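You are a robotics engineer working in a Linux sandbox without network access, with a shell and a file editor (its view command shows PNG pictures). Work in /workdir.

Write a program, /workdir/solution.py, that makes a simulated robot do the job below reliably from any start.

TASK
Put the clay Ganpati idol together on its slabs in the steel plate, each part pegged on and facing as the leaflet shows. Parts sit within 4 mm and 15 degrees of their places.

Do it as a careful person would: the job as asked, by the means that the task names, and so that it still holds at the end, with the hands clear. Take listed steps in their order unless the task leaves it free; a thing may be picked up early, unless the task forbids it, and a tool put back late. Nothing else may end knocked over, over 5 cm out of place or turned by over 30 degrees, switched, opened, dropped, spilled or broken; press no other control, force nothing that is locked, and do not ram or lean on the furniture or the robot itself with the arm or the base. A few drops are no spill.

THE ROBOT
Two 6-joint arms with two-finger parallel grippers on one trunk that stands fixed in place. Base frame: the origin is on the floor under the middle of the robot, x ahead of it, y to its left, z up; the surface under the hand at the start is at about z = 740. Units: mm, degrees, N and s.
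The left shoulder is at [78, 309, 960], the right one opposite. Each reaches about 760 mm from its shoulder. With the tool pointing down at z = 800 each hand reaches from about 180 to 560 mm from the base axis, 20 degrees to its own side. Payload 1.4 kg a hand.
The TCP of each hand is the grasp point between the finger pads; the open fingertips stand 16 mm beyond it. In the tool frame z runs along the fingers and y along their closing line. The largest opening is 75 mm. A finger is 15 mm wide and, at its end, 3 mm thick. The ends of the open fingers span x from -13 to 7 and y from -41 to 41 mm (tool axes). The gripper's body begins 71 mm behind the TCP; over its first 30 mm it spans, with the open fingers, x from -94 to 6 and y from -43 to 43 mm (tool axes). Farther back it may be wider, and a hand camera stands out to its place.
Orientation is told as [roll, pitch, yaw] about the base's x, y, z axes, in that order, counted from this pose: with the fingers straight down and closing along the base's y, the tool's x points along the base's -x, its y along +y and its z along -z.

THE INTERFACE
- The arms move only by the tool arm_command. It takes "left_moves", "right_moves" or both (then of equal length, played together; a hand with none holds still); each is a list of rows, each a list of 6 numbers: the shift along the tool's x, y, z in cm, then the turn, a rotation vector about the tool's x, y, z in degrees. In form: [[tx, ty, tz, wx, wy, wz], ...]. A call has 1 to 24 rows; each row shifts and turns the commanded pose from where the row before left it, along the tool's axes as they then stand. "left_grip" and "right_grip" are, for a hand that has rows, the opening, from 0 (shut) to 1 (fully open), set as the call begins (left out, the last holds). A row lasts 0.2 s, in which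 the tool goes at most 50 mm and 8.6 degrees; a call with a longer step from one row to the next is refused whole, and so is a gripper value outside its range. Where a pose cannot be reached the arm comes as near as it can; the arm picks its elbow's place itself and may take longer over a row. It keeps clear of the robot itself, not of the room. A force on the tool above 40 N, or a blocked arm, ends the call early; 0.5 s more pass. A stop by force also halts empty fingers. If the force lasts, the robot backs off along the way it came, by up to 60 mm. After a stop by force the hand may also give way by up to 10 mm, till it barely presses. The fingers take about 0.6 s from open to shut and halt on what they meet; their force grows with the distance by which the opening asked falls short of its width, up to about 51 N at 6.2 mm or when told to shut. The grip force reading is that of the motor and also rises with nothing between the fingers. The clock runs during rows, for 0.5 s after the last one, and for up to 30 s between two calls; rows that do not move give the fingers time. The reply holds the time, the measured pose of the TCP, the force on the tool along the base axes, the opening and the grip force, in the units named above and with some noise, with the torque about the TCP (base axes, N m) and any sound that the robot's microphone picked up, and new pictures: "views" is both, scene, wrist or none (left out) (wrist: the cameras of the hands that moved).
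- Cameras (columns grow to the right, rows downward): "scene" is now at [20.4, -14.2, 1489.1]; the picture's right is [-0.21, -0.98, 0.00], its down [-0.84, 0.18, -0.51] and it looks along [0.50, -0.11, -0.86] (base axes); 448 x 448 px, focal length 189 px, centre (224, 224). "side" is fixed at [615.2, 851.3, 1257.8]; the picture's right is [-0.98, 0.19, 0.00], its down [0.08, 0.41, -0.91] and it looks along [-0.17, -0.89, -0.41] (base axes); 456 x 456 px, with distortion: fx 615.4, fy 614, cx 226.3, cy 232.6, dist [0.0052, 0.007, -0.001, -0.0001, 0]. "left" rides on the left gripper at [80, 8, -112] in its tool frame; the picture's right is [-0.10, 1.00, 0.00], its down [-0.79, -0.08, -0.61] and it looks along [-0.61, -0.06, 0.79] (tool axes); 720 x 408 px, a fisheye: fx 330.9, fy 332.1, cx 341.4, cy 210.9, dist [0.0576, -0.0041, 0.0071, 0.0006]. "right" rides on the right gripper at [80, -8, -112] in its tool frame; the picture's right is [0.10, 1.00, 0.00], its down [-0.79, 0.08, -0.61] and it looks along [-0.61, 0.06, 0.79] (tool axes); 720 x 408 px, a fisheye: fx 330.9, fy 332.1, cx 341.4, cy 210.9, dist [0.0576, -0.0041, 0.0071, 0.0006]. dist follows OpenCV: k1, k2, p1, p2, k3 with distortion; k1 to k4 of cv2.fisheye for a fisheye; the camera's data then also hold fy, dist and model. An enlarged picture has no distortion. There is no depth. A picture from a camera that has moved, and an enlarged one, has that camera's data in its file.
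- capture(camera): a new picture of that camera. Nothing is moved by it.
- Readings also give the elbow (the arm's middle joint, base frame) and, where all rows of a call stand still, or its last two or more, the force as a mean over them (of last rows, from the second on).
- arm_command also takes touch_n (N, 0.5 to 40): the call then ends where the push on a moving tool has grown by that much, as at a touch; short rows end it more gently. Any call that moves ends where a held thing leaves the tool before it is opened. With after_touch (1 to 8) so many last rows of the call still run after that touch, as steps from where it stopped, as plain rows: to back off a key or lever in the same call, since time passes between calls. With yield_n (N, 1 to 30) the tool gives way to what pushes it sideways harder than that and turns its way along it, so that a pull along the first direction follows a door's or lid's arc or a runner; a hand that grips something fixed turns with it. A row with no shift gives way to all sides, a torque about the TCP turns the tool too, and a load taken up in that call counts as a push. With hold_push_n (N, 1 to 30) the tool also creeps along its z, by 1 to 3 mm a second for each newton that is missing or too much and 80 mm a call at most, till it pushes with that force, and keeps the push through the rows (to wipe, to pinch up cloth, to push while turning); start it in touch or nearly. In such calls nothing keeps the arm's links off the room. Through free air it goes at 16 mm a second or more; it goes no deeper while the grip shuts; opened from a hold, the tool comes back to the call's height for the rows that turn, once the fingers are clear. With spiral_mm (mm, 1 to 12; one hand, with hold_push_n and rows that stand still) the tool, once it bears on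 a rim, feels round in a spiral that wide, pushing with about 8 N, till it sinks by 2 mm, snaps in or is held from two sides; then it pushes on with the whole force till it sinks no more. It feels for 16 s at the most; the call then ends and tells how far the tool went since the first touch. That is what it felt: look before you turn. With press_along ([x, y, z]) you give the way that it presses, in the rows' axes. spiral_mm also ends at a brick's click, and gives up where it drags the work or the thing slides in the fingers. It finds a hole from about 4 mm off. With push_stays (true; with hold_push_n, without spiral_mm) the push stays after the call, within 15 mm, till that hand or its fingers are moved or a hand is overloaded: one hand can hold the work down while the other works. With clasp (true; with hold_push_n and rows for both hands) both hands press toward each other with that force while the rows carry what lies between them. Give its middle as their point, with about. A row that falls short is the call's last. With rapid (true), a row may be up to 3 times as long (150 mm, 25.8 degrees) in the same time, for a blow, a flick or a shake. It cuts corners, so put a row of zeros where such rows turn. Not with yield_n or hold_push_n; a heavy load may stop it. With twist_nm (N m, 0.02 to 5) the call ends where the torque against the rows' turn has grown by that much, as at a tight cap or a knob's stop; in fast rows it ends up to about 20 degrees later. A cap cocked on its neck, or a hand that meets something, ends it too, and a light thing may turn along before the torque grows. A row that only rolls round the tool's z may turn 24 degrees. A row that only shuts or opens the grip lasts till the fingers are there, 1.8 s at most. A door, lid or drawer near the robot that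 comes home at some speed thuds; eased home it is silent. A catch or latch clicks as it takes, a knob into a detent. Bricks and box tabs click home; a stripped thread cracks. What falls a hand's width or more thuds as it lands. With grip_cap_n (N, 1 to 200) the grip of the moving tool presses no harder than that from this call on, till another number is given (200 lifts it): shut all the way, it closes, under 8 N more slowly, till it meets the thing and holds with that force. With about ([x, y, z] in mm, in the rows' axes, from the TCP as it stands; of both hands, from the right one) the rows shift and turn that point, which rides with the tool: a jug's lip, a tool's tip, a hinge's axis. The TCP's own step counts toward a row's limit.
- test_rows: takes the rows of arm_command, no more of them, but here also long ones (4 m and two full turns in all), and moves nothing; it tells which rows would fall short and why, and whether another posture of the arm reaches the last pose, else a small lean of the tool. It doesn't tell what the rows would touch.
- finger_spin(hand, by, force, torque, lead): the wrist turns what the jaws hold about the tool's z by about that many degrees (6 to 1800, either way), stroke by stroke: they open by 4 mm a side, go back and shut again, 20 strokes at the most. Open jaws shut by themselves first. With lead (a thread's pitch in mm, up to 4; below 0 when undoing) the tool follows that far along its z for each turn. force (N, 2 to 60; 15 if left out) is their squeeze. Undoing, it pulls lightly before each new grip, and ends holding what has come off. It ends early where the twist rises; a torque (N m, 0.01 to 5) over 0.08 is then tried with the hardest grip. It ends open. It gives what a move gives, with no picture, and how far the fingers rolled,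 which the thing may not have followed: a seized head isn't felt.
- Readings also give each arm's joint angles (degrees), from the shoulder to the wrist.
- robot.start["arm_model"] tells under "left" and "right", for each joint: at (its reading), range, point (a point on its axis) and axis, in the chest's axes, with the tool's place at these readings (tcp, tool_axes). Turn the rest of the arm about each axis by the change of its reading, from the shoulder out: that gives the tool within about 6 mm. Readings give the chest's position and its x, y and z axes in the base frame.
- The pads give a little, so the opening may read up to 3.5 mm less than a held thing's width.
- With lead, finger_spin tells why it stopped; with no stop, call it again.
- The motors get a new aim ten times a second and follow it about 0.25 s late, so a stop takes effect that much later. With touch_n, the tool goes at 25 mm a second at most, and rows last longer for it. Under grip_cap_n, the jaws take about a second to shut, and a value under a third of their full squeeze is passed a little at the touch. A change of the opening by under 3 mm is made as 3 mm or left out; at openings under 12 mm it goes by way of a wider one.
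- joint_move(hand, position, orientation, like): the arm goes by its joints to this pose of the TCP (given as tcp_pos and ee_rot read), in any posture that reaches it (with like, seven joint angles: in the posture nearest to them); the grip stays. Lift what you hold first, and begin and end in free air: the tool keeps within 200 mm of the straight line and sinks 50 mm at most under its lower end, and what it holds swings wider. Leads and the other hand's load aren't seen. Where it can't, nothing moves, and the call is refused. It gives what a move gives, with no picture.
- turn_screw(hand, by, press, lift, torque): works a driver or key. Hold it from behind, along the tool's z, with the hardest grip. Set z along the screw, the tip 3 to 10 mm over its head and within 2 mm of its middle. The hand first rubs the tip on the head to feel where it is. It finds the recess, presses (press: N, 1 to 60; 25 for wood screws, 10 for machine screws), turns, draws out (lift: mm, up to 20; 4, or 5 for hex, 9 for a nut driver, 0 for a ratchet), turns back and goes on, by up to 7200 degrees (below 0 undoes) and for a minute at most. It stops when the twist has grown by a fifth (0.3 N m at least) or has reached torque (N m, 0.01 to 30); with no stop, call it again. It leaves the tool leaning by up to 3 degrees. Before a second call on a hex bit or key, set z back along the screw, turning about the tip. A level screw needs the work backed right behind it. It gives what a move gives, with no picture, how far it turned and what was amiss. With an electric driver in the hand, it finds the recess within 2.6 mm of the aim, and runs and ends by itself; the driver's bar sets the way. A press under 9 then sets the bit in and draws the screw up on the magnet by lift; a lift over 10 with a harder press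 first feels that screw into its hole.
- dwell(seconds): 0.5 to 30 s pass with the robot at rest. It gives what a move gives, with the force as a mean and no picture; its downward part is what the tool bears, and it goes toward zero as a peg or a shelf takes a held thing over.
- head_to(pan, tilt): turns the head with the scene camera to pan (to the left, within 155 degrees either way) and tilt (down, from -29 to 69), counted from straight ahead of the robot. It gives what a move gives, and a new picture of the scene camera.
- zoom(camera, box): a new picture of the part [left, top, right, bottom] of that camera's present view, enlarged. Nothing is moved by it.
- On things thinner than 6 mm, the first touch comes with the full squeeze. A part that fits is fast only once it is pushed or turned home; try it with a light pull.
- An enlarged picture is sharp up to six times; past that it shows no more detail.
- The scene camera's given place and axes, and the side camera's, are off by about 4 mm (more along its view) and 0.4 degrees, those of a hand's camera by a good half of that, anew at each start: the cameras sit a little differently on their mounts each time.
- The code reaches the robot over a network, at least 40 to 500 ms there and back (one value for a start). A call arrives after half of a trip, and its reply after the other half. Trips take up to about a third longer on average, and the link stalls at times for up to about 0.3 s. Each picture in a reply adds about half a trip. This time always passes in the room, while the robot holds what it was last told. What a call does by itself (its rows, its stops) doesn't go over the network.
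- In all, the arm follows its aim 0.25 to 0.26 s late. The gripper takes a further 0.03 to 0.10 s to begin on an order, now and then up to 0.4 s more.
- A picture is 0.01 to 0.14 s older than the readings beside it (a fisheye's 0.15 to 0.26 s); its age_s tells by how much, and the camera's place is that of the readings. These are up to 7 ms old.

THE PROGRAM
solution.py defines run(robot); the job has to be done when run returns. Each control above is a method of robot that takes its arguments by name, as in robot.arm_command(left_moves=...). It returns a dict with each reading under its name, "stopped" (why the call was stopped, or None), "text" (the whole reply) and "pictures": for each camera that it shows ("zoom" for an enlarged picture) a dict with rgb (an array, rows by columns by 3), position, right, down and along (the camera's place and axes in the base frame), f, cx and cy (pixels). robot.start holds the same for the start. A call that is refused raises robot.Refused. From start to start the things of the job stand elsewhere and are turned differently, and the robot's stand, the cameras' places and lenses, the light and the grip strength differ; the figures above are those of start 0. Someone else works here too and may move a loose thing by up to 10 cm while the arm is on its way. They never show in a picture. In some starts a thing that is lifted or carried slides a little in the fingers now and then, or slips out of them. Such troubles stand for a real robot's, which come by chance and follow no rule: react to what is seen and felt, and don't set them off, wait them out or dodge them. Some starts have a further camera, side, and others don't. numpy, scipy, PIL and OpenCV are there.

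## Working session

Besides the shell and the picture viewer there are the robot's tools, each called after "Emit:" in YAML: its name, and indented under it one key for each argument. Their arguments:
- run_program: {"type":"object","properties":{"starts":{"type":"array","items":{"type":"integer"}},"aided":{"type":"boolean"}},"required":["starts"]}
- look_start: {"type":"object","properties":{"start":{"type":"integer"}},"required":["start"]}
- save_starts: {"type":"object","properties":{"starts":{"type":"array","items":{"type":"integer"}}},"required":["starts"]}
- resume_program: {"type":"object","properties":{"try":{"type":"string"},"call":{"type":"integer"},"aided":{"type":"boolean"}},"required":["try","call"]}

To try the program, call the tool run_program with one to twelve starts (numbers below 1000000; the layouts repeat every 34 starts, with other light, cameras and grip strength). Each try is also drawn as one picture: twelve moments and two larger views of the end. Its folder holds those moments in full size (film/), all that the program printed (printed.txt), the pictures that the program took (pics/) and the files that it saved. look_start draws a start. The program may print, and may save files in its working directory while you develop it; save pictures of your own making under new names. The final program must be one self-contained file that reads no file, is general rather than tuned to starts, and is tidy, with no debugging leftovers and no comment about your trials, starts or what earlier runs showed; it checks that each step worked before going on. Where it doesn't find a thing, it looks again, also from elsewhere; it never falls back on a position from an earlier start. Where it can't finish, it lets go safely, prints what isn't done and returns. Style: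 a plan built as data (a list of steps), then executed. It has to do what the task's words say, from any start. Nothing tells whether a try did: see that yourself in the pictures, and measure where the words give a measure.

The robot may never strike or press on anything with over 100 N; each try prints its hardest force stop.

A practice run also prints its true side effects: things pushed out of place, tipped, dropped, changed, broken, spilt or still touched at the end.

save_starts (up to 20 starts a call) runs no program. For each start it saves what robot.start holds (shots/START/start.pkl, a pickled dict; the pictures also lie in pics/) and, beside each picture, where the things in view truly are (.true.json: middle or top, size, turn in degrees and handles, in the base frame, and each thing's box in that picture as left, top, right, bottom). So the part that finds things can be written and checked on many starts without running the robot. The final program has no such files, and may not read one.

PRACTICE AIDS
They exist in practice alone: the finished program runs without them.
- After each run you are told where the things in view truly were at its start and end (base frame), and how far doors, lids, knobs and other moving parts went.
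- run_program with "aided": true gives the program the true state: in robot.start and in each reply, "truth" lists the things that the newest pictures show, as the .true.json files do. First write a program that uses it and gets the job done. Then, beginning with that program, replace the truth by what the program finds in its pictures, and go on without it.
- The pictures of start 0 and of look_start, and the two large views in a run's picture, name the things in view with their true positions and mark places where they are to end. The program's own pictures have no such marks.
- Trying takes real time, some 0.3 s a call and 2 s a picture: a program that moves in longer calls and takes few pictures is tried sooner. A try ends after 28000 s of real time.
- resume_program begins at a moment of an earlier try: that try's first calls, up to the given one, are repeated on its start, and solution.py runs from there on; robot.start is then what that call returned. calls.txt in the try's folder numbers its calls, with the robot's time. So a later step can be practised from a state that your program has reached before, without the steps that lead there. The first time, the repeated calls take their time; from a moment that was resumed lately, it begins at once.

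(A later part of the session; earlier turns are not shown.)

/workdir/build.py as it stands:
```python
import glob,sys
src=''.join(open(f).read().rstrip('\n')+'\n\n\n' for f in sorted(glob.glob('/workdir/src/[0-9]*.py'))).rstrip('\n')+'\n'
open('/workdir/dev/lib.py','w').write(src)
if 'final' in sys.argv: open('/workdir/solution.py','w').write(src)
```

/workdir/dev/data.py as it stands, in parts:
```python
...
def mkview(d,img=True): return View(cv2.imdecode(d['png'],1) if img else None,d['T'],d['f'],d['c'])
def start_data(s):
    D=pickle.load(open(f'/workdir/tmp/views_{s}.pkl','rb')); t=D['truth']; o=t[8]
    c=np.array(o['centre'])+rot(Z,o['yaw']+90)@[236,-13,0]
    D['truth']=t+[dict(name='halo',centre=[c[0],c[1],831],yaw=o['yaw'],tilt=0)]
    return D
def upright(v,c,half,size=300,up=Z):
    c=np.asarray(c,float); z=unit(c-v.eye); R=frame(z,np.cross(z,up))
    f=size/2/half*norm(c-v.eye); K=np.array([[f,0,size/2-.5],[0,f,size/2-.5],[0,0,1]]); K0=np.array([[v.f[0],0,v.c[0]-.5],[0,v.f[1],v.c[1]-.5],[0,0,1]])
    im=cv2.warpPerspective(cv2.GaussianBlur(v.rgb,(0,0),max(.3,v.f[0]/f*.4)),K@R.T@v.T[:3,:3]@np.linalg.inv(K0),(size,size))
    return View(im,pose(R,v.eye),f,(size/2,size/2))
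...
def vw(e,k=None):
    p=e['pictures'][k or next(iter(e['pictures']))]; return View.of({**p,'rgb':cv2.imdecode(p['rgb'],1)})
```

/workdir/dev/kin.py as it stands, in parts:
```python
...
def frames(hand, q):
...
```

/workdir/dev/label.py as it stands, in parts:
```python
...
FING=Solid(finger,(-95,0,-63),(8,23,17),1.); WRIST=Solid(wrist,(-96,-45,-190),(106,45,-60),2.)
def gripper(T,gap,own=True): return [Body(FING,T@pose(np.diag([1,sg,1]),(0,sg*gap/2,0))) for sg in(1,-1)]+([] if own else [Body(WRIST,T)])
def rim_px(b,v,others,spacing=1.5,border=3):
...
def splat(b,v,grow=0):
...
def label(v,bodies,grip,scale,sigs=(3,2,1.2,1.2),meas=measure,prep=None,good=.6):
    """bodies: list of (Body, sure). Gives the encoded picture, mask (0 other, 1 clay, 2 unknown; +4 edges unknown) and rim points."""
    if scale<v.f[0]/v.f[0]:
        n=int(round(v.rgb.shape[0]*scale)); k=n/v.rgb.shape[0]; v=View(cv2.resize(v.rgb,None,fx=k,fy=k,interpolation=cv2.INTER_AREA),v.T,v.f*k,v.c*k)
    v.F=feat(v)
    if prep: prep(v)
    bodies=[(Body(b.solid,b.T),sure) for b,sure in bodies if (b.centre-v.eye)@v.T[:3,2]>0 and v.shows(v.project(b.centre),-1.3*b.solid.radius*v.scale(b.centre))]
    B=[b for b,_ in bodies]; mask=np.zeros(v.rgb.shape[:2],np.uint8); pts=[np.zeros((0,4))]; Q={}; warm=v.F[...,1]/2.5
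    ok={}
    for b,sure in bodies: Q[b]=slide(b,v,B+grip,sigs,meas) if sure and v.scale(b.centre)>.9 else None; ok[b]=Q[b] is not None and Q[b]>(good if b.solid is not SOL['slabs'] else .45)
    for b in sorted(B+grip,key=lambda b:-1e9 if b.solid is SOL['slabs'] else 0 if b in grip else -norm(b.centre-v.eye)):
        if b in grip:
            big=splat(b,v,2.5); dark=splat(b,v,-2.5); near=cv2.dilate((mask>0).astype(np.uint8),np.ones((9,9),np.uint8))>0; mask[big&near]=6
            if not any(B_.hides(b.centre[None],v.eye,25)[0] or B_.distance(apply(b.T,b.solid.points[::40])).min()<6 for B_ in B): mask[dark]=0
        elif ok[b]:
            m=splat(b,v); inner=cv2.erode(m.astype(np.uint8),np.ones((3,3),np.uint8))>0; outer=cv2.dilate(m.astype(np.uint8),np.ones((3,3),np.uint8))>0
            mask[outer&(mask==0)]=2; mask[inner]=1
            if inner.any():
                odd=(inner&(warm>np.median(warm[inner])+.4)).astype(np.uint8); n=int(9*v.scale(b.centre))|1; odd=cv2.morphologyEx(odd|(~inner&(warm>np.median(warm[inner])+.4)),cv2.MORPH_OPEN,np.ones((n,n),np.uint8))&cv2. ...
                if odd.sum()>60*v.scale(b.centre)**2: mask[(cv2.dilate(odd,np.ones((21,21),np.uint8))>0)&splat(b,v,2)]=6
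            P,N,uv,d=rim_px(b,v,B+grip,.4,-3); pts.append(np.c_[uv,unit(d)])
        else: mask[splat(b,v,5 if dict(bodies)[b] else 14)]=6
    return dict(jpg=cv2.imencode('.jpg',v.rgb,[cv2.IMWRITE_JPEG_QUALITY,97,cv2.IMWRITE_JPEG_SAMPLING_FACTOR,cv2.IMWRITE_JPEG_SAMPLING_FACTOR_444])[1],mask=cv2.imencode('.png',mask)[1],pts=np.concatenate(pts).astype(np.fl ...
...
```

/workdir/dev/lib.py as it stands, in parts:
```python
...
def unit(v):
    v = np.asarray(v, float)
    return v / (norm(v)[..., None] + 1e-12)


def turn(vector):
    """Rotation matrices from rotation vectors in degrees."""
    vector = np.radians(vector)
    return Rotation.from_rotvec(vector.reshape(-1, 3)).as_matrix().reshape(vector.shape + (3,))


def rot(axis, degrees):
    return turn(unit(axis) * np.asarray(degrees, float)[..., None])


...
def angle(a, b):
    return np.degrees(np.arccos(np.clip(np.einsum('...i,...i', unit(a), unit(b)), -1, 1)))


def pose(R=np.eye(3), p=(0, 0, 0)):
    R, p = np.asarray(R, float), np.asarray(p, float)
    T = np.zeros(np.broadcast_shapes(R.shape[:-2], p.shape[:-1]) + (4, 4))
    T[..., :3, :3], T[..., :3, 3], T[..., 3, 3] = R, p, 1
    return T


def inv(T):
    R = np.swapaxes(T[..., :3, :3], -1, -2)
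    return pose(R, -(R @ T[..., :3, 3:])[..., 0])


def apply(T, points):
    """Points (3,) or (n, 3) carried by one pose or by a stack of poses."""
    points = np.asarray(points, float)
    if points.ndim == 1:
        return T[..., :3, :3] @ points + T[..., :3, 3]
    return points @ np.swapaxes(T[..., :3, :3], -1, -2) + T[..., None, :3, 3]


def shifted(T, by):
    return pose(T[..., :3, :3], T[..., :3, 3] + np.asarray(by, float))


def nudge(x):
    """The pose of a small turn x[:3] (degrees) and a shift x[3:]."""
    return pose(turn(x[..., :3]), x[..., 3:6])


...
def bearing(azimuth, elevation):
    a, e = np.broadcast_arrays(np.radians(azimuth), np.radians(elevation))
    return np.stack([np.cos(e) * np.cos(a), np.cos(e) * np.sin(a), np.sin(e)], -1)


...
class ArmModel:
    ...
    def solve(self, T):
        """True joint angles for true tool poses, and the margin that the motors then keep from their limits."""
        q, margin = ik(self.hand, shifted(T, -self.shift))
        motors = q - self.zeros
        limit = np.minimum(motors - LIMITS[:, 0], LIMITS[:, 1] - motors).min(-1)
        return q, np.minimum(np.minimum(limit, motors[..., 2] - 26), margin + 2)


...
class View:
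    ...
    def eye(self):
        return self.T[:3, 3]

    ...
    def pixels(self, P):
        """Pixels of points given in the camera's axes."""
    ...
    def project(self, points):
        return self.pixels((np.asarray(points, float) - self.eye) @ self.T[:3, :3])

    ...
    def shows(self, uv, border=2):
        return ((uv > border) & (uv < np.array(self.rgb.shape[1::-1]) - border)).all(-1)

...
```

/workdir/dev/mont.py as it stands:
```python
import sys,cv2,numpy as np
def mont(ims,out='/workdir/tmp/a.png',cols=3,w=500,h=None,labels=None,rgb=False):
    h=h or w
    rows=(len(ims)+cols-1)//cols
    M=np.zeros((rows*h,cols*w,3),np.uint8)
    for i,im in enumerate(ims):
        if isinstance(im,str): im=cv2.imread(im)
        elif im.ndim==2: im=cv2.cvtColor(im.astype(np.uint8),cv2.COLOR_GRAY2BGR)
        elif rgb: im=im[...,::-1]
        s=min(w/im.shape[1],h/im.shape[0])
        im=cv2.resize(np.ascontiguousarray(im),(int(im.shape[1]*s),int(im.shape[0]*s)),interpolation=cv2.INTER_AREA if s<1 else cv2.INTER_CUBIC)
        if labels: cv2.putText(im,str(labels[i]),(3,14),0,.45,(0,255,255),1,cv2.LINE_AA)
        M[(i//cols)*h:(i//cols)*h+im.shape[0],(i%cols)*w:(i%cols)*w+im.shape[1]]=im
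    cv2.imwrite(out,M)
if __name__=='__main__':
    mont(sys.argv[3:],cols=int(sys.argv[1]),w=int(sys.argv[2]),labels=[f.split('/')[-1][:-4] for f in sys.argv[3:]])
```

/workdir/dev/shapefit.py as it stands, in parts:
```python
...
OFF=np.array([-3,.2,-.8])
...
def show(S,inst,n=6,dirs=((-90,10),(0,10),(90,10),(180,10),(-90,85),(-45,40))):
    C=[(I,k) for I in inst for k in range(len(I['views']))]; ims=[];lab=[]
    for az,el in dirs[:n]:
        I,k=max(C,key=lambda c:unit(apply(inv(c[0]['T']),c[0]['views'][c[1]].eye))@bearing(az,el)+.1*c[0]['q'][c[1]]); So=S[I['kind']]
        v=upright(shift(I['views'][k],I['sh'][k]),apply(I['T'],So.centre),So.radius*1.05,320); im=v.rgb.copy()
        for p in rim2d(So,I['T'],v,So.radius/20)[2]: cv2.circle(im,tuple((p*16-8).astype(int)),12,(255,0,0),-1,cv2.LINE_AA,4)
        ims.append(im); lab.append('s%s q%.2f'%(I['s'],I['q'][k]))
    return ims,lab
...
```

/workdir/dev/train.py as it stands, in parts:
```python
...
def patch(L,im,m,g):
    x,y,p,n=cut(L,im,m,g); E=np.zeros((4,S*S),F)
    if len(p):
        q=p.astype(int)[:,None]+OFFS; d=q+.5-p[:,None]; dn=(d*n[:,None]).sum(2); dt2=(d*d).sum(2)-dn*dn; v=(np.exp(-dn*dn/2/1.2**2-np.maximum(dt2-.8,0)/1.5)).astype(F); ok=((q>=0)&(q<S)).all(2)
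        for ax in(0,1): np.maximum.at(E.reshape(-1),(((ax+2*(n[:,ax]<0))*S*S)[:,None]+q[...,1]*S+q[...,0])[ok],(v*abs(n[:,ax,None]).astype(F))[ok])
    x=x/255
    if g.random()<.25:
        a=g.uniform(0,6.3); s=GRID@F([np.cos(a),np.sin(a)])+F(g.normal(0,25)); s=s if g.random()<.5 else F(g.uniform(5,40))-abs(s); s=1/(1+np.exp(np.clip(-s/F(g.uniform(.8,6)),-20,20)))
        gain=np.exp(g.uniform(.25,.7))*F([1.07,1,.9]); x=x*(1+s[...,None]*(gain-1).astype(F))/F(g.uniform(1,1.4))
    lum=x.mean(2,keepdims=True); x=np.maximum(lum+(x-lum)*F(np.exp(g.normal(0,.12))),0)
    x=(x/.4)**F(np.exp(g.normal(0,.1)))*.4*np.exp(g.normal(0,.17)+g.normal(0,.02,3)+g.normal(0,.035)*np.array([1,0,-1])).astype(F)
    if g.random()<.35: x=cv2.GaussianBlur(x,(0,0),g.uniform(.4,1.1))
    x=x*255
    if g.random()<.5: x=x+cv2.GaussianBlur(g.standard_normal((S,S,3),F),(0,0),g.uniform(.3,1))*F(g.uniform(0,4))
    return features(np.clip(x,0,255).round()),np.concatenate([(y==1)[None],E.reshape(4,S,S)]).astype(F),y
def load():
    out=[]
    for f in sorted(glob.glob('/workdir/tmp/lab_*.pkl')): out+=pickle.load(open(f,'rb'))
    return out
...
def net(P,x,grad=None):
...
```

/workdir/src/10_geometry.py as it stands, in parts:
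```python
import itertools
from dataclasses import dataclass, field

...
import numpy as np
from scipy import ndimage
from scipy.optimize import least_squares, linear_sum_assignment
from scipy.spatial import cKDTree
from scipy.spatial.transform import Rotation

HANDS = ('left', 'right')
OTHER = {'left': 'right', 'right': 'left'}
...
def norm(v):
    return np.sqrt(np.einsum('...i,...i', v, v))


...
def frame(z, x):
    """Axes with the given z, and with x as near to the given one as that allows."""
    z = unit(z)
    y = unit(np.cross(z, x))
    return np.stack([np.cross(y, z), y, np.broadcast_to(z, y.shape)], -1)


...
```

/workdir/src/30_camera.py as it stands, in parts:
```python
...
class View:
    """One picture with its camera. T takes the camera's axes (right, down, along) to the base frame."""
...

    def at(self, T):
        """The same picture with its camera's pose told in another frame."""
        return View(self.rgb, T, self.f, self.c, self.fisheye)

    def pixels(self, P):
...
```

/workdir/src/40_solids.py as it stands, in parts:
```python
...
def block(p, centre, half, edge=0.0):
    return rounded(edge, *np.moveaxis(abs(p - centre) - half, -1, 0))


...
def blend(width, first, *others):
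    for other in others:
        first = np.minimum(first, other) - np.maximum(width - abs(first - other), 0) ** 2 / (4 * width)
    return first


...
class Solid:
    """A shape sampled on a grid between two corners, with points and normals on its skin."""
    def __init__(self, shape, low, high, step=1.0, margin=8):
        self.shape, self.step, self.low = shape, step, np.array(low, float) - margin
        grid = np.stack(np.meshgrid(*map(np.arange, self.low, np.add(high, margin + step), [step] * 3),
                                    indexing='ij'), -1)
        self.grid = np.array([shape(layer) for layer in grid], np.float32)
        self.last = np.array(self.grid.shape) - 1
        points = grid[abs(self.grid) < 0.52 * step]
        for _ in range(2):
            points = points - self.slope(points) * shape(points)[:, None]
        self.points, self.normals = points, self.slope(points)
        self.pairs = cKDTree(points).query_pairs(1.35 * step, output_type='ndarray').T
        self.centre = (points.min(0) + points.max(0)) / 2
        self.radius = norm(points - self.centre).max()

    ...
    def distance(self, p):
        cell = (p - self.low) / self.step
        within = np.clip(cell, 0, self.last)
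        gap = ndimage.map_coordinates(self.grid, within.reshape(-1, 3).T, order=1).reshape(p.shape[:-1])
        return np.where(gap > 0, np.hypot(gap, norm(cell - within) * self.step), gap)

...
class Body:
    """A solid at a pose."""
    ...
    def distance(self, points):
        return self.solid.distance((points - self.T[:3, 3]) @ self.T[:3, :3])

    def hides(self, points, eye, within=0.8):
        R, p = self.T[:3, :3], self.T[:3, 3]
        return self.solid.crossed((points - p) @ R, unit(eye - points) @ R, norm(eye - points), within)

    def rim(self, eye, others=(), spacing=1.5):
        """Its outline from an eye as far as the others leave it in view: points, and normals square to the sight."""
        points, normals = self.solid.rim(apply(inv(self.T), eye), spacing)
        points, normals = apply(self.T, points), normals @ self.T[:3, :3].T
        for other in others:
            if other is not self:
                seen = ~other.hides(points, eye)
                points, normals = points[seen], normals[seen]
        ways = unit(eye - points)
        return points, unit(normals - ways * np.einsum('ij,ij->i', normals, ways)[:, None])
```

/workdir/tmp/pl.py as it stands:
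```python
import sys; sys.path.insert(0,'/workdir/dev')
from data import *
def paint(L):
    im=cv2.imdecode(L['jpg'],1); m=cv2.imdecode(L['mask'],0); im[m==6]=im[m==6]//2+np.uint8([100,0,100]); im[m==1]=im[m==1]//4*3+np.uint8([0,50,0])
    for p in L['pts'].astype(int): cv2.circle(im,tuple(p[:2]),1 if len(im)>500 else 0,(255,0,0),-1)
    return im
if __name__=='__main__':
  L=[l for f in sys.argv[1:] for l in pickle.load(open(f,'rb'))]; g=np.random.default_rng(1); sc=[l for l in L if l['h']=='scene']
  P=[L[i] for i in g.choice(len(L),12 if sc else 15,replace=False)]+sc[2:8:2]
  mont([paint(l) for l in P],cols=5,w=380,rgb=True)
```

View /workdir/tmp/a.png

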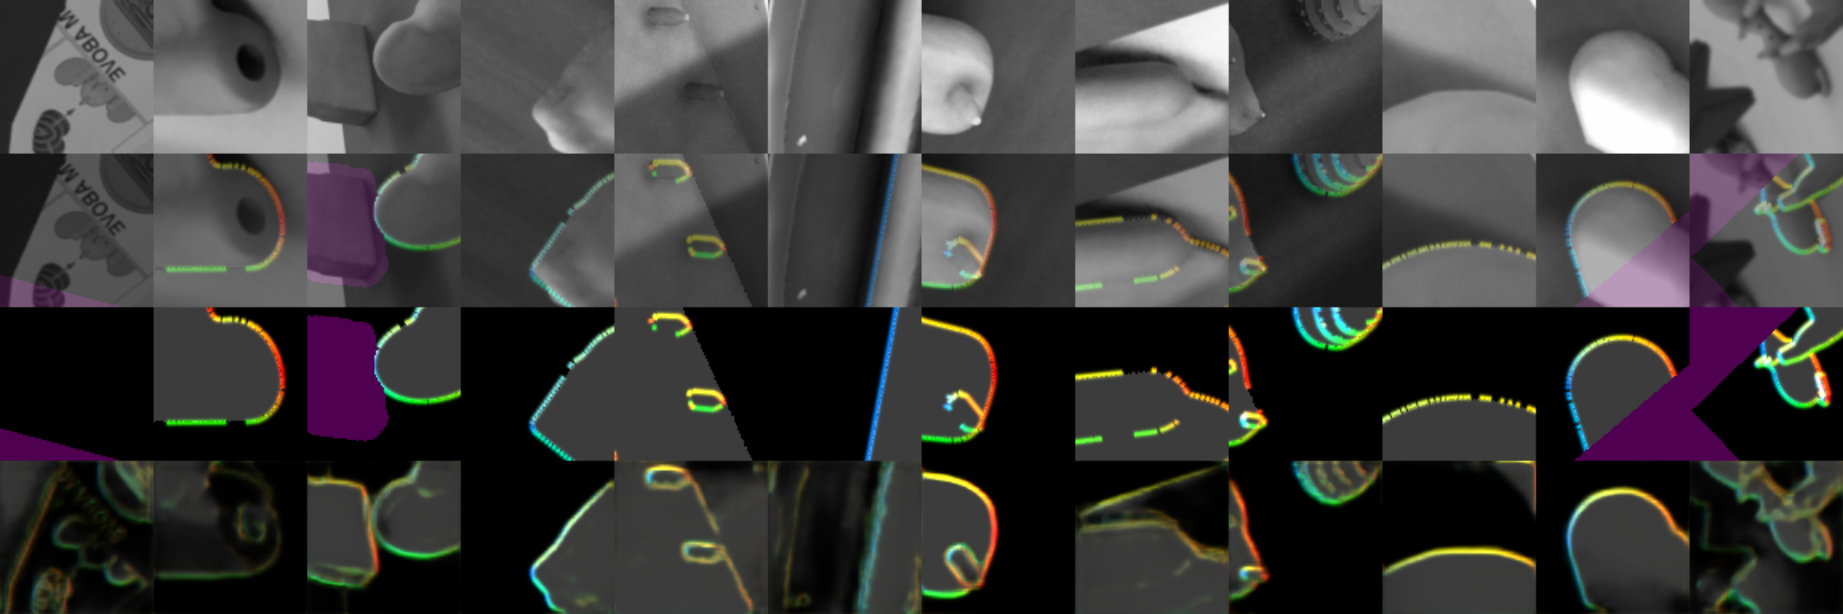

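```bash
cd /workdir; pkill -f train.py; cat > tmp/pl2.py <<'E'
import sys; sys.path.insert(0,'/workdir/dev'); sys.path.insert(0,'/workdir/tmp')
from pl import *
L=[l for s in(0,3) for l in pickle.load(open(f'tmp/lab_007_{s}.pkl','rb')) if l['idx'] is None and l['h']!='scene']
mont([paint(l) for l in L[::len(L)//6][:6]],cols=3,w=600,rgb=True)
E
python tmp/pl2.py
```

```text
(no output)
```

View /workdir/tmp/a.png

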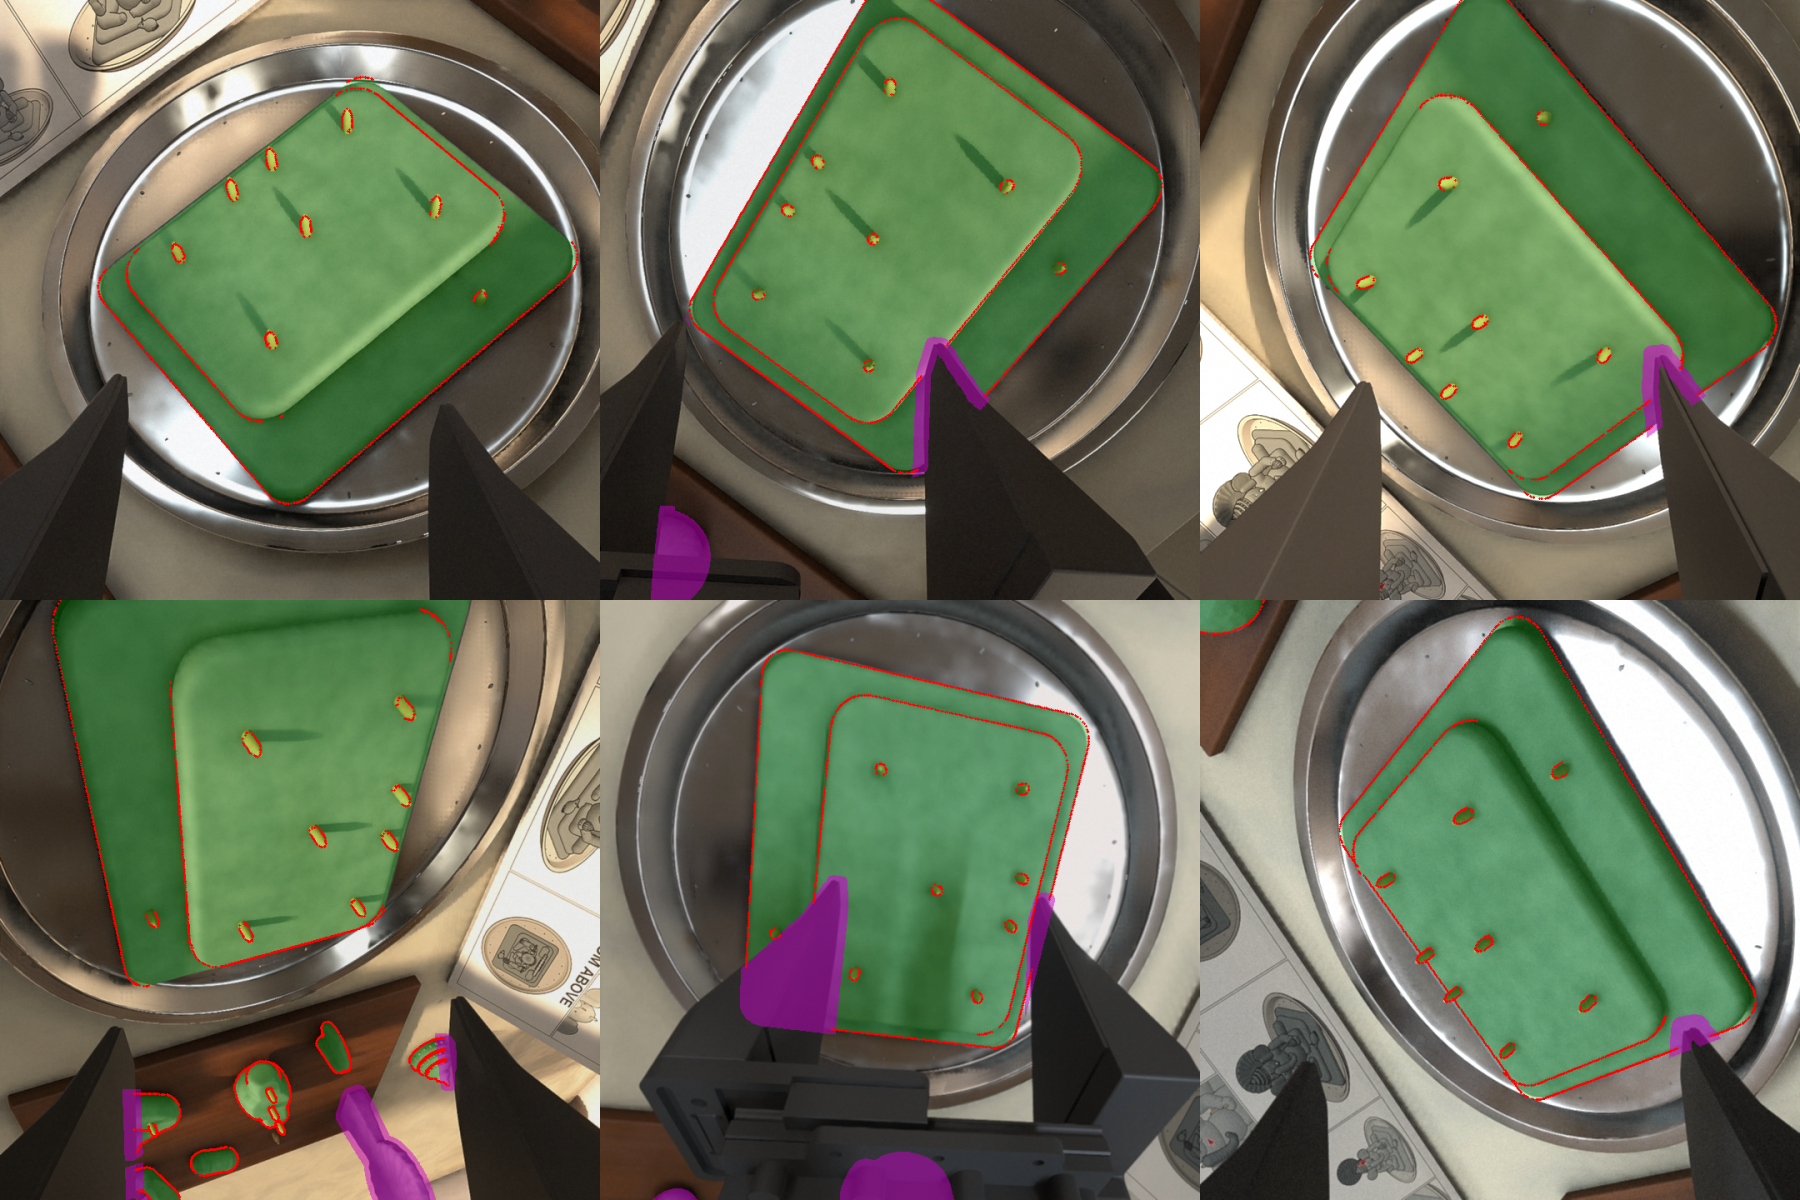

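```bash
cd /workdir; sed -i 's/query_pairs(1.35 \* step/query_pairs(1.55 * step/; s/unit(eye - points) @ R, norm(eye - points), within)/unit(eye - points) @ R, norm(eye - points) - 35, within)/' src/40_solids.py; python build.py; sed -i 's/own=True/own=False/' dev/label.py; sed -i 's/np.maximum(dt2-.8,0)\/1.5/np.maximum(dt2-2.,0)\/2.5/' dev/train.py
cd dev; python - <<'E'
s=open('label.py').read()
s=s.replace("big=splat(b,v,2.5); dark","if b.solid is WRIST and b.distance(v.eye[None])[0]<5: b=Body(PALM,b.T)\n            big=splat(b,v,2.5); dark")
s=s.replace("def gripper(","PALM=Solid(lambda p:block(p,(-44,0,-74),(50,44,12),2),(-96,-45,-90),(8,45,-60),1.)\ndef gripper(")
open('label.py','w').write(s)
E
(OMP_NUM_THREADS=1 python label.py 0 1 3 4 5 6 > ../tmp/o1 2>&1 &) ; OMP_NUM_THREADS=1 python label.py 7 10 14 15 17 19 > ../tmp/o2 2>&1; while pgrep -f label.py >/dev/null; do sleep 2; done; cat ../tmp/o1 ../tmp/o2; cd ..; python tmp/pl2.py; cd dev; (python train.py 7000 0.03 > ../tmp/tr.txt 2>&1 &)
```

```text
0
1 chest 0.12 ear 0.62 halo 0.57
3 ear 0.71
4 crown 0.30
5 mouse 0.75 halo 0.66
6 crown 0.75
7 trunk 0.73 mouse 0.47
10 ear 0.70 crown 0.38 modak 0.71
14
15 crown 0.74
17 crown 0.55
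19 crown 0.66
```

```bash
cd /workdir
cat > tmp/t1.py <<'E'
import sys; sys.path.insert(0,'/workdir/dev')
from shapefit import *
ims=[];lab=[]
Ds={s:start_data(s) for s in (0,3,5,14,15,17)}
for i,r in((1,34),(16,85),(2,46),(10,27)):
    C=[]
    for s,D in Ds.items():
        t=D['truth'][i]; T=pose(rot(Z,t['yaw']),t['centre']+OFF)
        if t['tilt']>8: continue
        for d in D['views']:
            if d['idx']==i: C.append((unit(apply(inv(T),d['T'][:3,3])),d,T,s))
    for az in(-90,-45,0,45,90,135,180,225):
        e,d,T,s=max(C,key=lambda c:c[0]@bearing(az,25)); v=upright(mkview(d),T[:3,3],r,240); im=v.rgb.astype(float); im=np.clip((im-25)*130/max(np.median(im[90:150,90:150])-25,20),0,255).astype(np.uint8)
        ims.append(im); lab.append('s%d az%.0f'%(s,np.degrees(np.arctan2(e[1],e[0]))))
mont(ims,cols=8,w=240,labels=lab,rgb=True)
print(Ds[0]['truth'][1],Ds[0]['truth'][0])
E
python tmp/t1.py; cat tmp/tr.txt
```

```text
{'name': 'belly ball', 'centre': [478.0, 40.0, 780.0], 'size': [56.0, 56.0, 56.0], 'yaw': -90.0, 'tilt': 0, 'foot_top_z': [752.0, 808.0]} {'name': 'idol base', 'centre': [475.0, -196.0, 760.0], 'size': [300.0, 300.0, 40.0], 'yaw': -89.0, 'tilt': 0, 'foot_top_z': [740.0, 780.0]}
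350 32s [0.1866 0.7985]
700 63s [0.1391 0.606 ]
1050 88s [0.1382 0.5958]
1400 120s [0.1203 0.5588]
```

View /workdir/tmp/a.png

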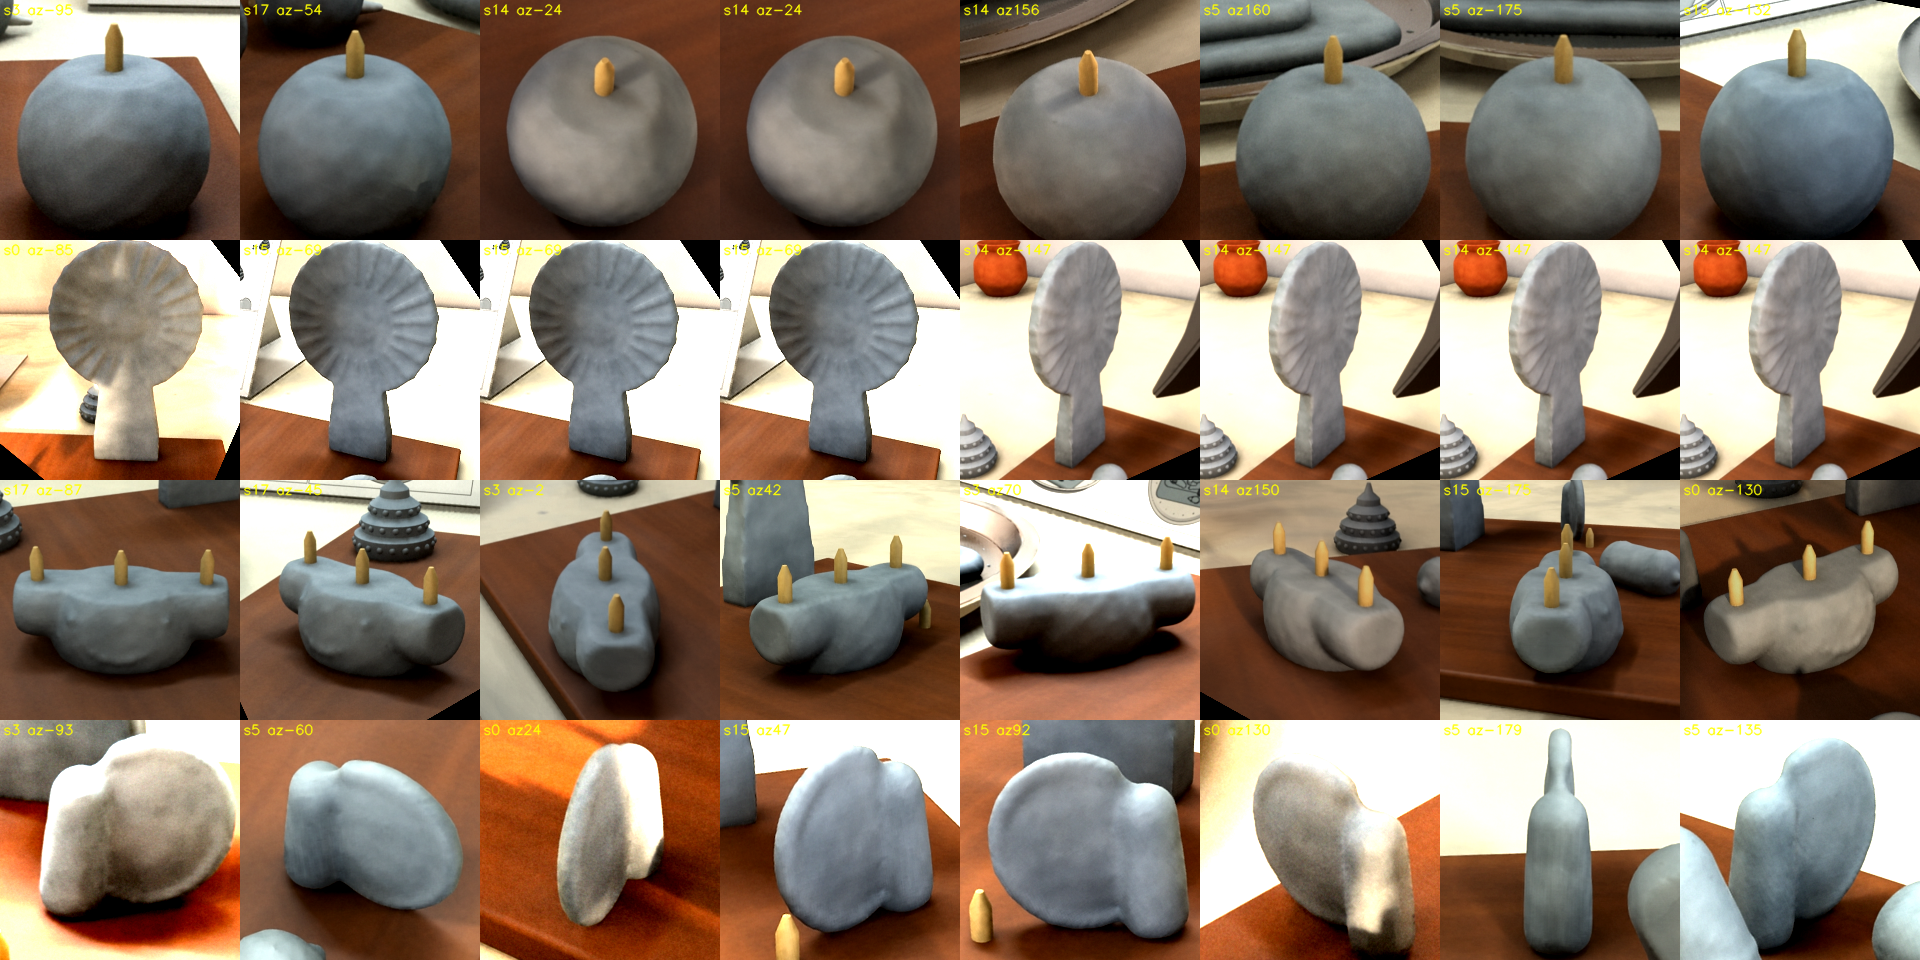

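```bash
cd /workdir; cat > src/44_outlines.py <<'E'
# ======================================================================== clay and its outlines in a picture

LAYERS = ((4, 12), (12, 12), (12, 16), (16, 16), (16, 24), (24, 24), (24, 24), (24, 24), (24, 24), (24, 16), (16, 12),
          (12, 12), (12, 5))


@functools.cache
def filters():
    numbers = np.frombuffer(lzma.decompress(base64.b85decode(''.join(WEIGHTS.split()))), np.int8) / np.float32(64)
    pieces = np.split(numbers, np.cumsum([n for ins, outs in LAYERS for n in (9 * ins * outs, outs)]))
    return [(w.reshape(3, len(b), -1), b[:, None, None]) for w, b in zip(pieces[:-1:2], pieces[1::2])]


def clay_maps(rgb):
    """A small U-Net's five maps: clay, and outlines of clay or pegs that face right, down, left and up."""
    def layer(x):
        weights, bias = next(stack)
        rows, stride = x.shape[1], x.shape[2] + 2
        flat = np.pad(x, ((0, 0), (1, 2), (1, 1))).reshape(len(x), -1)
        taps = np.concatenate([flat[:, k:k + (rows + 2) * stride] for k in range(3)])
        y = sum(weights[k] @ taps[:, k * stride:(k + rows) * stride] for k in range(3))
        return y.reshape(-1, rows, stride)[..., :-2] + bias

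    def bent(x, layers=1):
        for _ in range(layers):
            x = layer(x)
            x = np.maximum(x, x / 10)
        return x

    def halve(x):
        return (x[:, ::2, ::2] + x[:, 1::2, ::2] + x[:, ::2, 1::2] + x[:, 1::2, 1::2]) / 4

    stack, (height, width) = iter(filters()), rgb.shape[:2]
    r, g, b = np.log(np.pad(np.moveaxis(rgb, 2, 0), ((0, 0), (0, -height % 16), (0, -width % 16)), 'edge')
                     + np.float32(12))
    light = (r + g + b) / 3
    levels = [bent(np.stack([1.5 * (light - 4.6), 3 * (r - b) - 1, 4 * (r + b - 2 * g),
                             8 * (light - cv2.GaussianBlur(light, (0, 0), 3))]), 2)]
    for layers in (2, 2, 1, 1):
        levels.append(bent(halve(levels[-1]), layers))
    x = levels.pop()
    while levels:
        x = bent(levels.pop() + x.repeat(2, 1).repeat(2, 2))
    return np.moveaxis(expit(layer(x))[:, :height, :width], 0, 2)


def facings(ways):
    """How much directions in a picture face right, down, left and up."""
    ways = unit(ways)
    return np.maximum(np.concatenate([ways, -ways], -1), 0)


def sample(image, uv):
    """A picture's values at pixels (m, n, 2); nothing beyond its edges."""
    return cv2.remap(image, (uv - 0.5).astype(np.float32), None, cv2.INTER_LINEAR)


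def nearest_edges(view, uv, across, reach):
    """For outline pixels with their normals (pixels a mm): how far out (mm) the like edge lies, and its strength."""
    fine = 0.5 / norm(across).mean()
    out = np.arange(-np.ceil(2.5 * reach / fine) - 2, np.ceil(2.5 * reach / fine) + 3) * fine
    answer = np.einsum('ijk,ik->ij', sample(view.edges, uv[:, None] + across[:, None] * out[:, None]), facings(across))
    answer = ndimage.gaussian_filter1d(answer, 1.2)
    before, here, after = answer[:, :-2], answer[:, 1:-1], answer[:, 2:]
    worth = (here >= before) * (here > after) * np.sqrt(here) * np.exp(-0.5 * (out[1:-1] / reach) ** 2)
    best = np.arange(len(uv)), worth.argmax(1)
    between_samples = (before - after)[best] / np.minimum((before - 2 * here + after)[best], -1e-6) / 2
    return (out[1:-1][best[1]] + fine * np.clip(between_samples, -0.5, 0.5),
            np.clip(here[best] * 2.5 - 0.15, 0, 1) * (worth[best] > 0.01))
E
python - <<'E'
s=open('/workdir/src/10_geometry.py').read()
s=s.replace("import itertools\n","import base64\nimport functools\nimport itertools\nimport lzma\n").replace("from scipy import ndimage","from scipy import ndimage, sparse").replace("import Rotation\n","import Rotation\nfrom scipy.special import expit\n")
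open('/workdir/src/10_geometry.py','w').write(s)
s=open('/workdir/src/30_camera.py').read()
s=s.replace('''    def at(self, T):
        """The same picture with its camera's pose told in another frame."""
        return View(self.rgb, T, self.f, self.c, self.fisheye)
''','''    @functools.cached_property
    def maps(self):
        maps = clay_maps(self.rgb) * self.rgb.any(2, keepdims=True)
        return np.ascontiguousarray(maps[..., 0]), np.ascontiguousarray(maps[..., 1:])

    @property
    def clay(self):
        return self.maps[0]

    @property
    def edges(self):
        return self.maps[1]

    def at(self, T):
        """The same picture with its camera's pose told in another frame."""
        view = copy.copy(self)
        view.T = T
        return view
''')
open('/workdir/src/30_camera.py','w').write(s)
s=open('/workdir/src/10_geometry.py').read()
s=s.replace("import functools\n","import copy\nimport functools\n"); open('/workdir/src/10_geometry.py','w').write(s)
E
cat > dev/pack.py <<'E'
import pickle,lzma,base64,numpy as np,sys,textwrap
P=pickle.load(open(sys.argv[1] if len(sys.argv)>1 else '/workdir/tmp/net.pkl','rb'))
q=np.concatenate([np.clip(np.rint(p*64),-127,127).astype(np.int8).ravel() for p in P])
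t=base64.b85encode(lzma.compress(q.tobytes(),filters=[dict(id=lzma.FILTER_LZMA2,lc=0,lp=0,pb=0,dict_size=65536)])).decode()
open('/workdir/src/99_weights.py','w').write('# ======================================================================== the U-Net\'s weights, as packed 64ths\n\nWEIGHTS = """\n'+'\n'.join(t[i:i+120] for i in range(0,len(t),120))+'\n"""\n')
print(len(q),len(t),q.std())
E
python dev/pack.py; python build.py; cat tmp/tr.txt
```

```text
37193 31340 10.031822192084658
350 32s [0.1866 0.7985]
700 63s [0.1391 0.606 ]
1050 88s [0.1382 0.5958]
1400 120s [0.1203 0.5588]
1750 159s [0.1182 0.5534]
2100 201s [0.1173 0.5377]
```

```bash
cd /workdir; cat > src/46_fit.py <<'E'
# ======================================================================== fitting solids to pictures

class Play:
    """An unknown small motion in a chain of poses: turns (degrees) and shifts (mm), each with its spread."""

    def __init__(self, turns, shifts):
        self.spread = np.r_[np.broadcast_to(turns, 3), np.broadcast_to(shifts, 3)] + 1e-3
        self.x = np.zeros(6)


def loosely(T, pivot, turns, shifts):
    """The chain of a pose that has play about a point."""
    return pose(p=pivot), Play(turns, shifts), shifted(T, -np.asarray(pivot))


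def resolve(chain):
    """The pose at a chain's end, and its plays with their frames."""
    T, plays = np.eye(4), []
    for link in chain:
        if isinstance(link, Play):
            plays.append((link, T @ pose(p=link.x[3:])))
            link = nudge(link.x)
        T = T @ link
    return T, plays


def end_of(chain):
    return resolve(chain)[0]


class Shot:
    """A picture with the chain of its camera, the things to fit (name: solid, chain) and bodies that only hide them."""

    def __init__(self, view, camera, things, blockers=()):
        self.maps, self.picture = view.maps, view
        self.camera, self.things, self.blockers = camera, things, list(blockers)
        self.rims, self.matches = {}, {}

    @property
    def view(self):
        return self.picture.at(end_of(self.camera))

    def trace(self, spacing):
        """Finds the things' outlines that should show, in their own axes."""
        view, self.rims = self.view, {}
        bodies = {name: Body(solid, end_of(chain)) for name, (solid, chain) in self.things.items()}
        for name, body in bodies.items():
            if view.shows(view.project(body.centre), -1.3 * body.solid.radius * view.scale(body.centre)):
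                points, normals = body.rim(view.eye, [*bodies.values(), *self.blockers], spacing, view)
                if len(points) > 3:
                    self.rims[name] = apply(inv(body.T), points), normals @ body.T[:3, :3]

    def traced(self, name):
        """A thing's outline as it stands now: points, normals, their pixels, and the normals in pixels."""
        view, T = self.view, end_of(self.things[name][1])
        points, normals = apply(T, self.rims[name][0]), self.rims[name][1] @ T[:3, :3].T
        uv = view.project(points)
        return points, normals, uv, view.project(points + normals) - uv


def fit(shots, reaches=(3, 2, 1.3, 0.9), spacing=1.2):
    """Moves all plays till the outlines lie on the pictures' edges, which are sought within each reach in turn."""
    chains = [chain for shot in shots for chain in (shot.camera, *(chain for _, chain in shot.things.values()))]
    plays = list(dict.fromkeys(link for chain in chains for link in chain if isinstance(link, Play)))
    columns = {play: slice(6 * k, 6 * k + 6) for k, play in enumerate(plays)}
    stiffness = np.concatenate([play.spread for play in plays]) ** -2
    for k, reach in enumerate(reaches):
        slopes, misses, weights = [np.zeros((0, len(stiffness)))], [[]], [[]]
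        for shot in shots:
            if k % 2 == 0:
                shot.trace(spacing)
            shot.matches = {}
            for name in shot.rims:
                points, normals, uv, across = shot.traced(name)
                miss, strength = nearest_edges(shot.picture, uv, across, reach)
                slope = np.zeros((len(points), len(stiffness)))
                for sign, chain in ((1, shot.things[name][1]), (-1, shot.camera)):
                    for play, F in resolve(chain)[1]:
                        lever = np.radians(np.cross(points - F[:3, 3], normals))
                        slope[:, columns[play]] += sign * np.c_[lever @ F[:3, :3], normals @ F[:3, :3]]
                agrees = np.minimum(2 * strength, 1) * np.exp(-(miss / 0.9) ** 4)
                shot.matches[name] = spacing * np.array([agrees.sum(), len(points)])
                slopes.append(slope)
                misses.append(miss)
                weights.append(strength * spacing / (1 + spacing * strength.sum() / 250))
        J, miss, weight = map(np.concatenate, (slopes, misses, weights))
        x, step = np.concatenate([play.x for play in plays]), np.zeros(len(stiffness))
        for scale in np.array([0.8, 0.5, 0.35]) * reach:
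            weighted = J.T * (weight / 4 / (scale ** 2 + (miss - J @ step) ** 2))
            step = np.linalg.solve(weighted @ J + np.diag(stiffness), weighted @ miss - stiffness * x)
        for play in plays:
            play.x = play.x + step[columns[play]]


def agreement(shots, name):
    """The share of a thing's outline that the pictures bear out, and the length of outline that they should show."""
    found, length = sum((shot.matches.get(name, 0) for shot in shots), np.zeros(2))
    return found / max(length, 1), length


def slide(shots, play, reach):
    """Tries shifts of a play up to reach (mm along each axis) and keeps the one that suits the pictures best."""
    fine = max(np.max(reach) / 6, 1.0)
    shifts = np.stack(np.meshgrid(*(fine * np.arange(-n, n + 1) for n in np.rint(np.broadcast_to(reach, 3) / fine))), -1)
    shifts = shifts.reshape(-1, 3)
    worth = -3 * norm(shifts / np.maximum(reach, 1)) ** 2
    for shot in shots:
        shot.trace(3.0)
        blurred = None
        for name in shot.rims:
            moved = [F for link, F in resolve(shot.things[name][1])[1] if link is play]
            seen_from = [F for link, F in resolve(shot.camera)[1] if link is play]
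            if len(moved) != len(seen_from):
                points, _, _, across = shot.traced(name)
                if blurred is None:
                    blur = 0.55 * fine * norm(across).mean()
                    blurred = np.sqrt(cv2.GaussianBlur(shot.picture.edges, (0, 0), blur) * np.hypot(1, blur / 1.5))
                by = shifts @ (moved[0] if moved else -seen_from[0])[:3, :3].T
                worth += 3 * np.einsum('ijk,jk->i', sample(blurred, shot.view.project(points + by[:, None])),
                                       facings(across))
    play.x[3:] += shifts[worth.argmax()]


# ======================================================================== searching a picture for a solid

CELLS = 13


@functools.cache
def silhouettes(solid):
    """A solid seen from all sides: its axes in the camera's, and its outline's points, normals, length and area."""
    sides = np.arange(190) + 0.5
    axes, points, normals, lengths, areas = [], [], [], [], []
    spacing = solid.radius / 16
    for way in bearing(137.508 * sides, np.degrees(np.arcsin(2 * sides / len(sides) - 1))):
        R = frame(way, Z)
        rim, facing = solid.rim(solid.centre - 500 * way, spacing)
        rim = (rim - solid.centre) @ R
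        rim = rim[:, :2] * 500 / (500 + rim[:, 2:])
        chosen = np.linspace(0, len(rim) - 1, 40).astype(int)
        axes.append(R.T)
        points.append(rim[chosen])
        normals.append((facing[chosen] @ R)[:, :2])
        lengths.append(len(rim) * spacing)
        areas.append(len(np.unique(np.rint(solid.points @ R[:, :2] / 1.2) @ [1, 1009])) * 1.44)
    rolls = rot(Z, np.arange(0, 360, 15))
    flat = np.swapaxes(rolls[:, None, :2, :2], -1, -2)
    return ((rolls[:, None] @ axes).reshape(-1, 3, 3), np.float32(points @ flat).reshape(-1, 40, 2),
            np.float32(normals @ flat).reshape(-1, 40, 2), np.tile(lengths, len(rolls)), np.tile(areas, len(rolls)))


def likenesses(solid, view, scale, region, areas):
    """How well the solid's outlines of an area within two bounds suit a region: worth, axes and best pixel of each."""
    axes, points, normals, lengths, area = silhouettes(solid)
    wanted = (area > areas[0]) & (area < areas[1])
    if not wanted.any():
        return np.zeros(0), axes[:0], np.zeros((0, 2))
    cell, side = solid.radius / CELLS, 2 * CELLS + 3
    size = tuple(np.rint(np.array(region.shape[::-1]) / scale / cell).astype(int))
    near = cv2.dilate(np.uint8(region), None, iterations=int(2 * scale) + 1)
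    edges = cv2.resize(view.edges * near[..., None], size, interpolation=cv2.INTER_AREA)
    edges = np.sqrt(np.minimum(cv2.GaussianBlur(edges, (0, 0), 0.7) * cell * scale * 0.8, 1))
    inside = cv2.resize(np.float32(region), size, interpolation=cv2.INTER_AREA)
    fill = cv2.GaussianBlur(inside, (0, 0), CELLS / 2, borderType=cv2.BORDER_CONSTANT)
    rows, columns = np.nonzero(fill > 0.72 * fill.max())
    windows = np.lib.stride_tricks.sliding_window_view(np.pad(edges, [(CELLS + 1,) * 2] * 2 + [(0, 0)]), (side,) * 2, (0, 1))
    u, v = np.moveaxis(np.rint(points[wanted] / cell).astype(int) + CELLS + 1, -1, 0)
    channel = np.where(normals[wanted] > 0, [0, 1], [2, 3])
    probes = sparse.csr_matrix((abs(normals[wanted]).ravel(), (channel * side ** 2 + (v * side + u)[..., None]).ravel(),
                                80 * np.arange(len(u) + 1)), (len(u), 4 * side ** 2))
    answers = probes @ np.ascontiguousarray(windows[rows, columns].reshape(len(rows), -1).T) / 40
    best = answers.argmax(1)
    return ((answers.max(1) - 0.3) * lengths[wanted], view.T[:3, :3] @ axes[wanted],
            (np.c_[columns[best], rows[best]] + 0.5) * region.shape[::-1] / size)
E
python - <<'E'
s=open('/workdir/src/40_solids.py').read()
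s=s.replace('''    def rim(self, eye, others=(), spacing=1.5):''','''    def rim(self, eye, others=(), spacing=1.5, view=None):''')
s=s.replace('''        for other in others:
            if other is not self:
                seen''','''        if view:
            seen = view.shows(view.project(points), 4)
            points, normals = points[seen], normals[seen]
        for other in others:
            apart = angle(other.centre - eye, self.centre - eye)
            if other is not self and apart < self.looms(eye) + other.looms(eye):
                seen''')
s=s.replace('''    def hides(self''','''    def looms(self, eye):
        """The angle from its middle within which it lies for an eye."""
        share = self.solid.radius / norm(self.centre - eye)
        return np.degrees(np.arcsin(share)) if share < 1 else 180

    def hides(self''')
open('/workdir/src/40_solids.py','w').write(s)
E
python build.py; sleep 420; cat tmp/tr.txt
```

```text
350 32s [0.1866 0.7985]
700 63s [0.1391 0.606 ]
1050 88s [0.1382 0.5958]
1400 120s [0.1203 0.5588]
1750 159s [0.1182 0.5534]
2100 201s [0.1173 0.5377]
2450 241s [0.1118 0.5393]
2800 276s [0.1043 0.5123]
3150 309s [0.0991 0.518 ]
3500 339s [0.1039 0.5168]
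3850 370s [0.0986 0.5046]
4200 398s [0.0971 0.4833]
4550 427s [0.0863 0.4773]
4900 455s [0.0841 0.4735]
5250 484s [0.0799 0.4732]
5600 512s [0.079  0.4271]
5950 538s [0.0671 0.4248]
6300 567s [0.0634 0.3929]
6650 599s [0.0583 0.3835]
7000 632s [0.0465 0.3906]
```

```bash
cd /workdir; cp tmp/net.pkl tmp/net1.pkl; python dev/pack.py; python build.py; cat > tmp/vn.py <<'E'
import sys; sys.path.insert(0,'/workdir/dev')
from data import *
COL=np.array([[255,0,0],[0,255,0],[0,120,255],[255,255,0]])
def col(v): return np.clip(v.edges@COL*1.3+v.clay[...,None]*70,0,255).astype(np.uint8)
if __name__=='__main__':
    ims=[]
    for run,n in(('012_start9',3),('010_start13',2)):
        L=[e for e in load('runs/'+run) if 'zoom' in e['pictures'] and e['_tag']!='cal']; 
        for e in L[1::len(L)//n][:n]:
            v=vw(e); v=View(cv2.resize(v.rgb,(400,400),interpolation=cv2.INTER_AREA),v.T,v.f,v.c); t=time.time(); c=col(v); ims.append((v.rgb,c))
    print(time.time()-t,vw(e).rgb.shape)
    mont([i[0] for i in ims]+[i[1] for i in ims],cols=5,w=380,rgb=True)
E
OMP_NUM_THREADS=1 python tmp/vn.py
```

```text
37193 29975 8.609406362022614
0.08486509323120117 (720, 720, 3)
```

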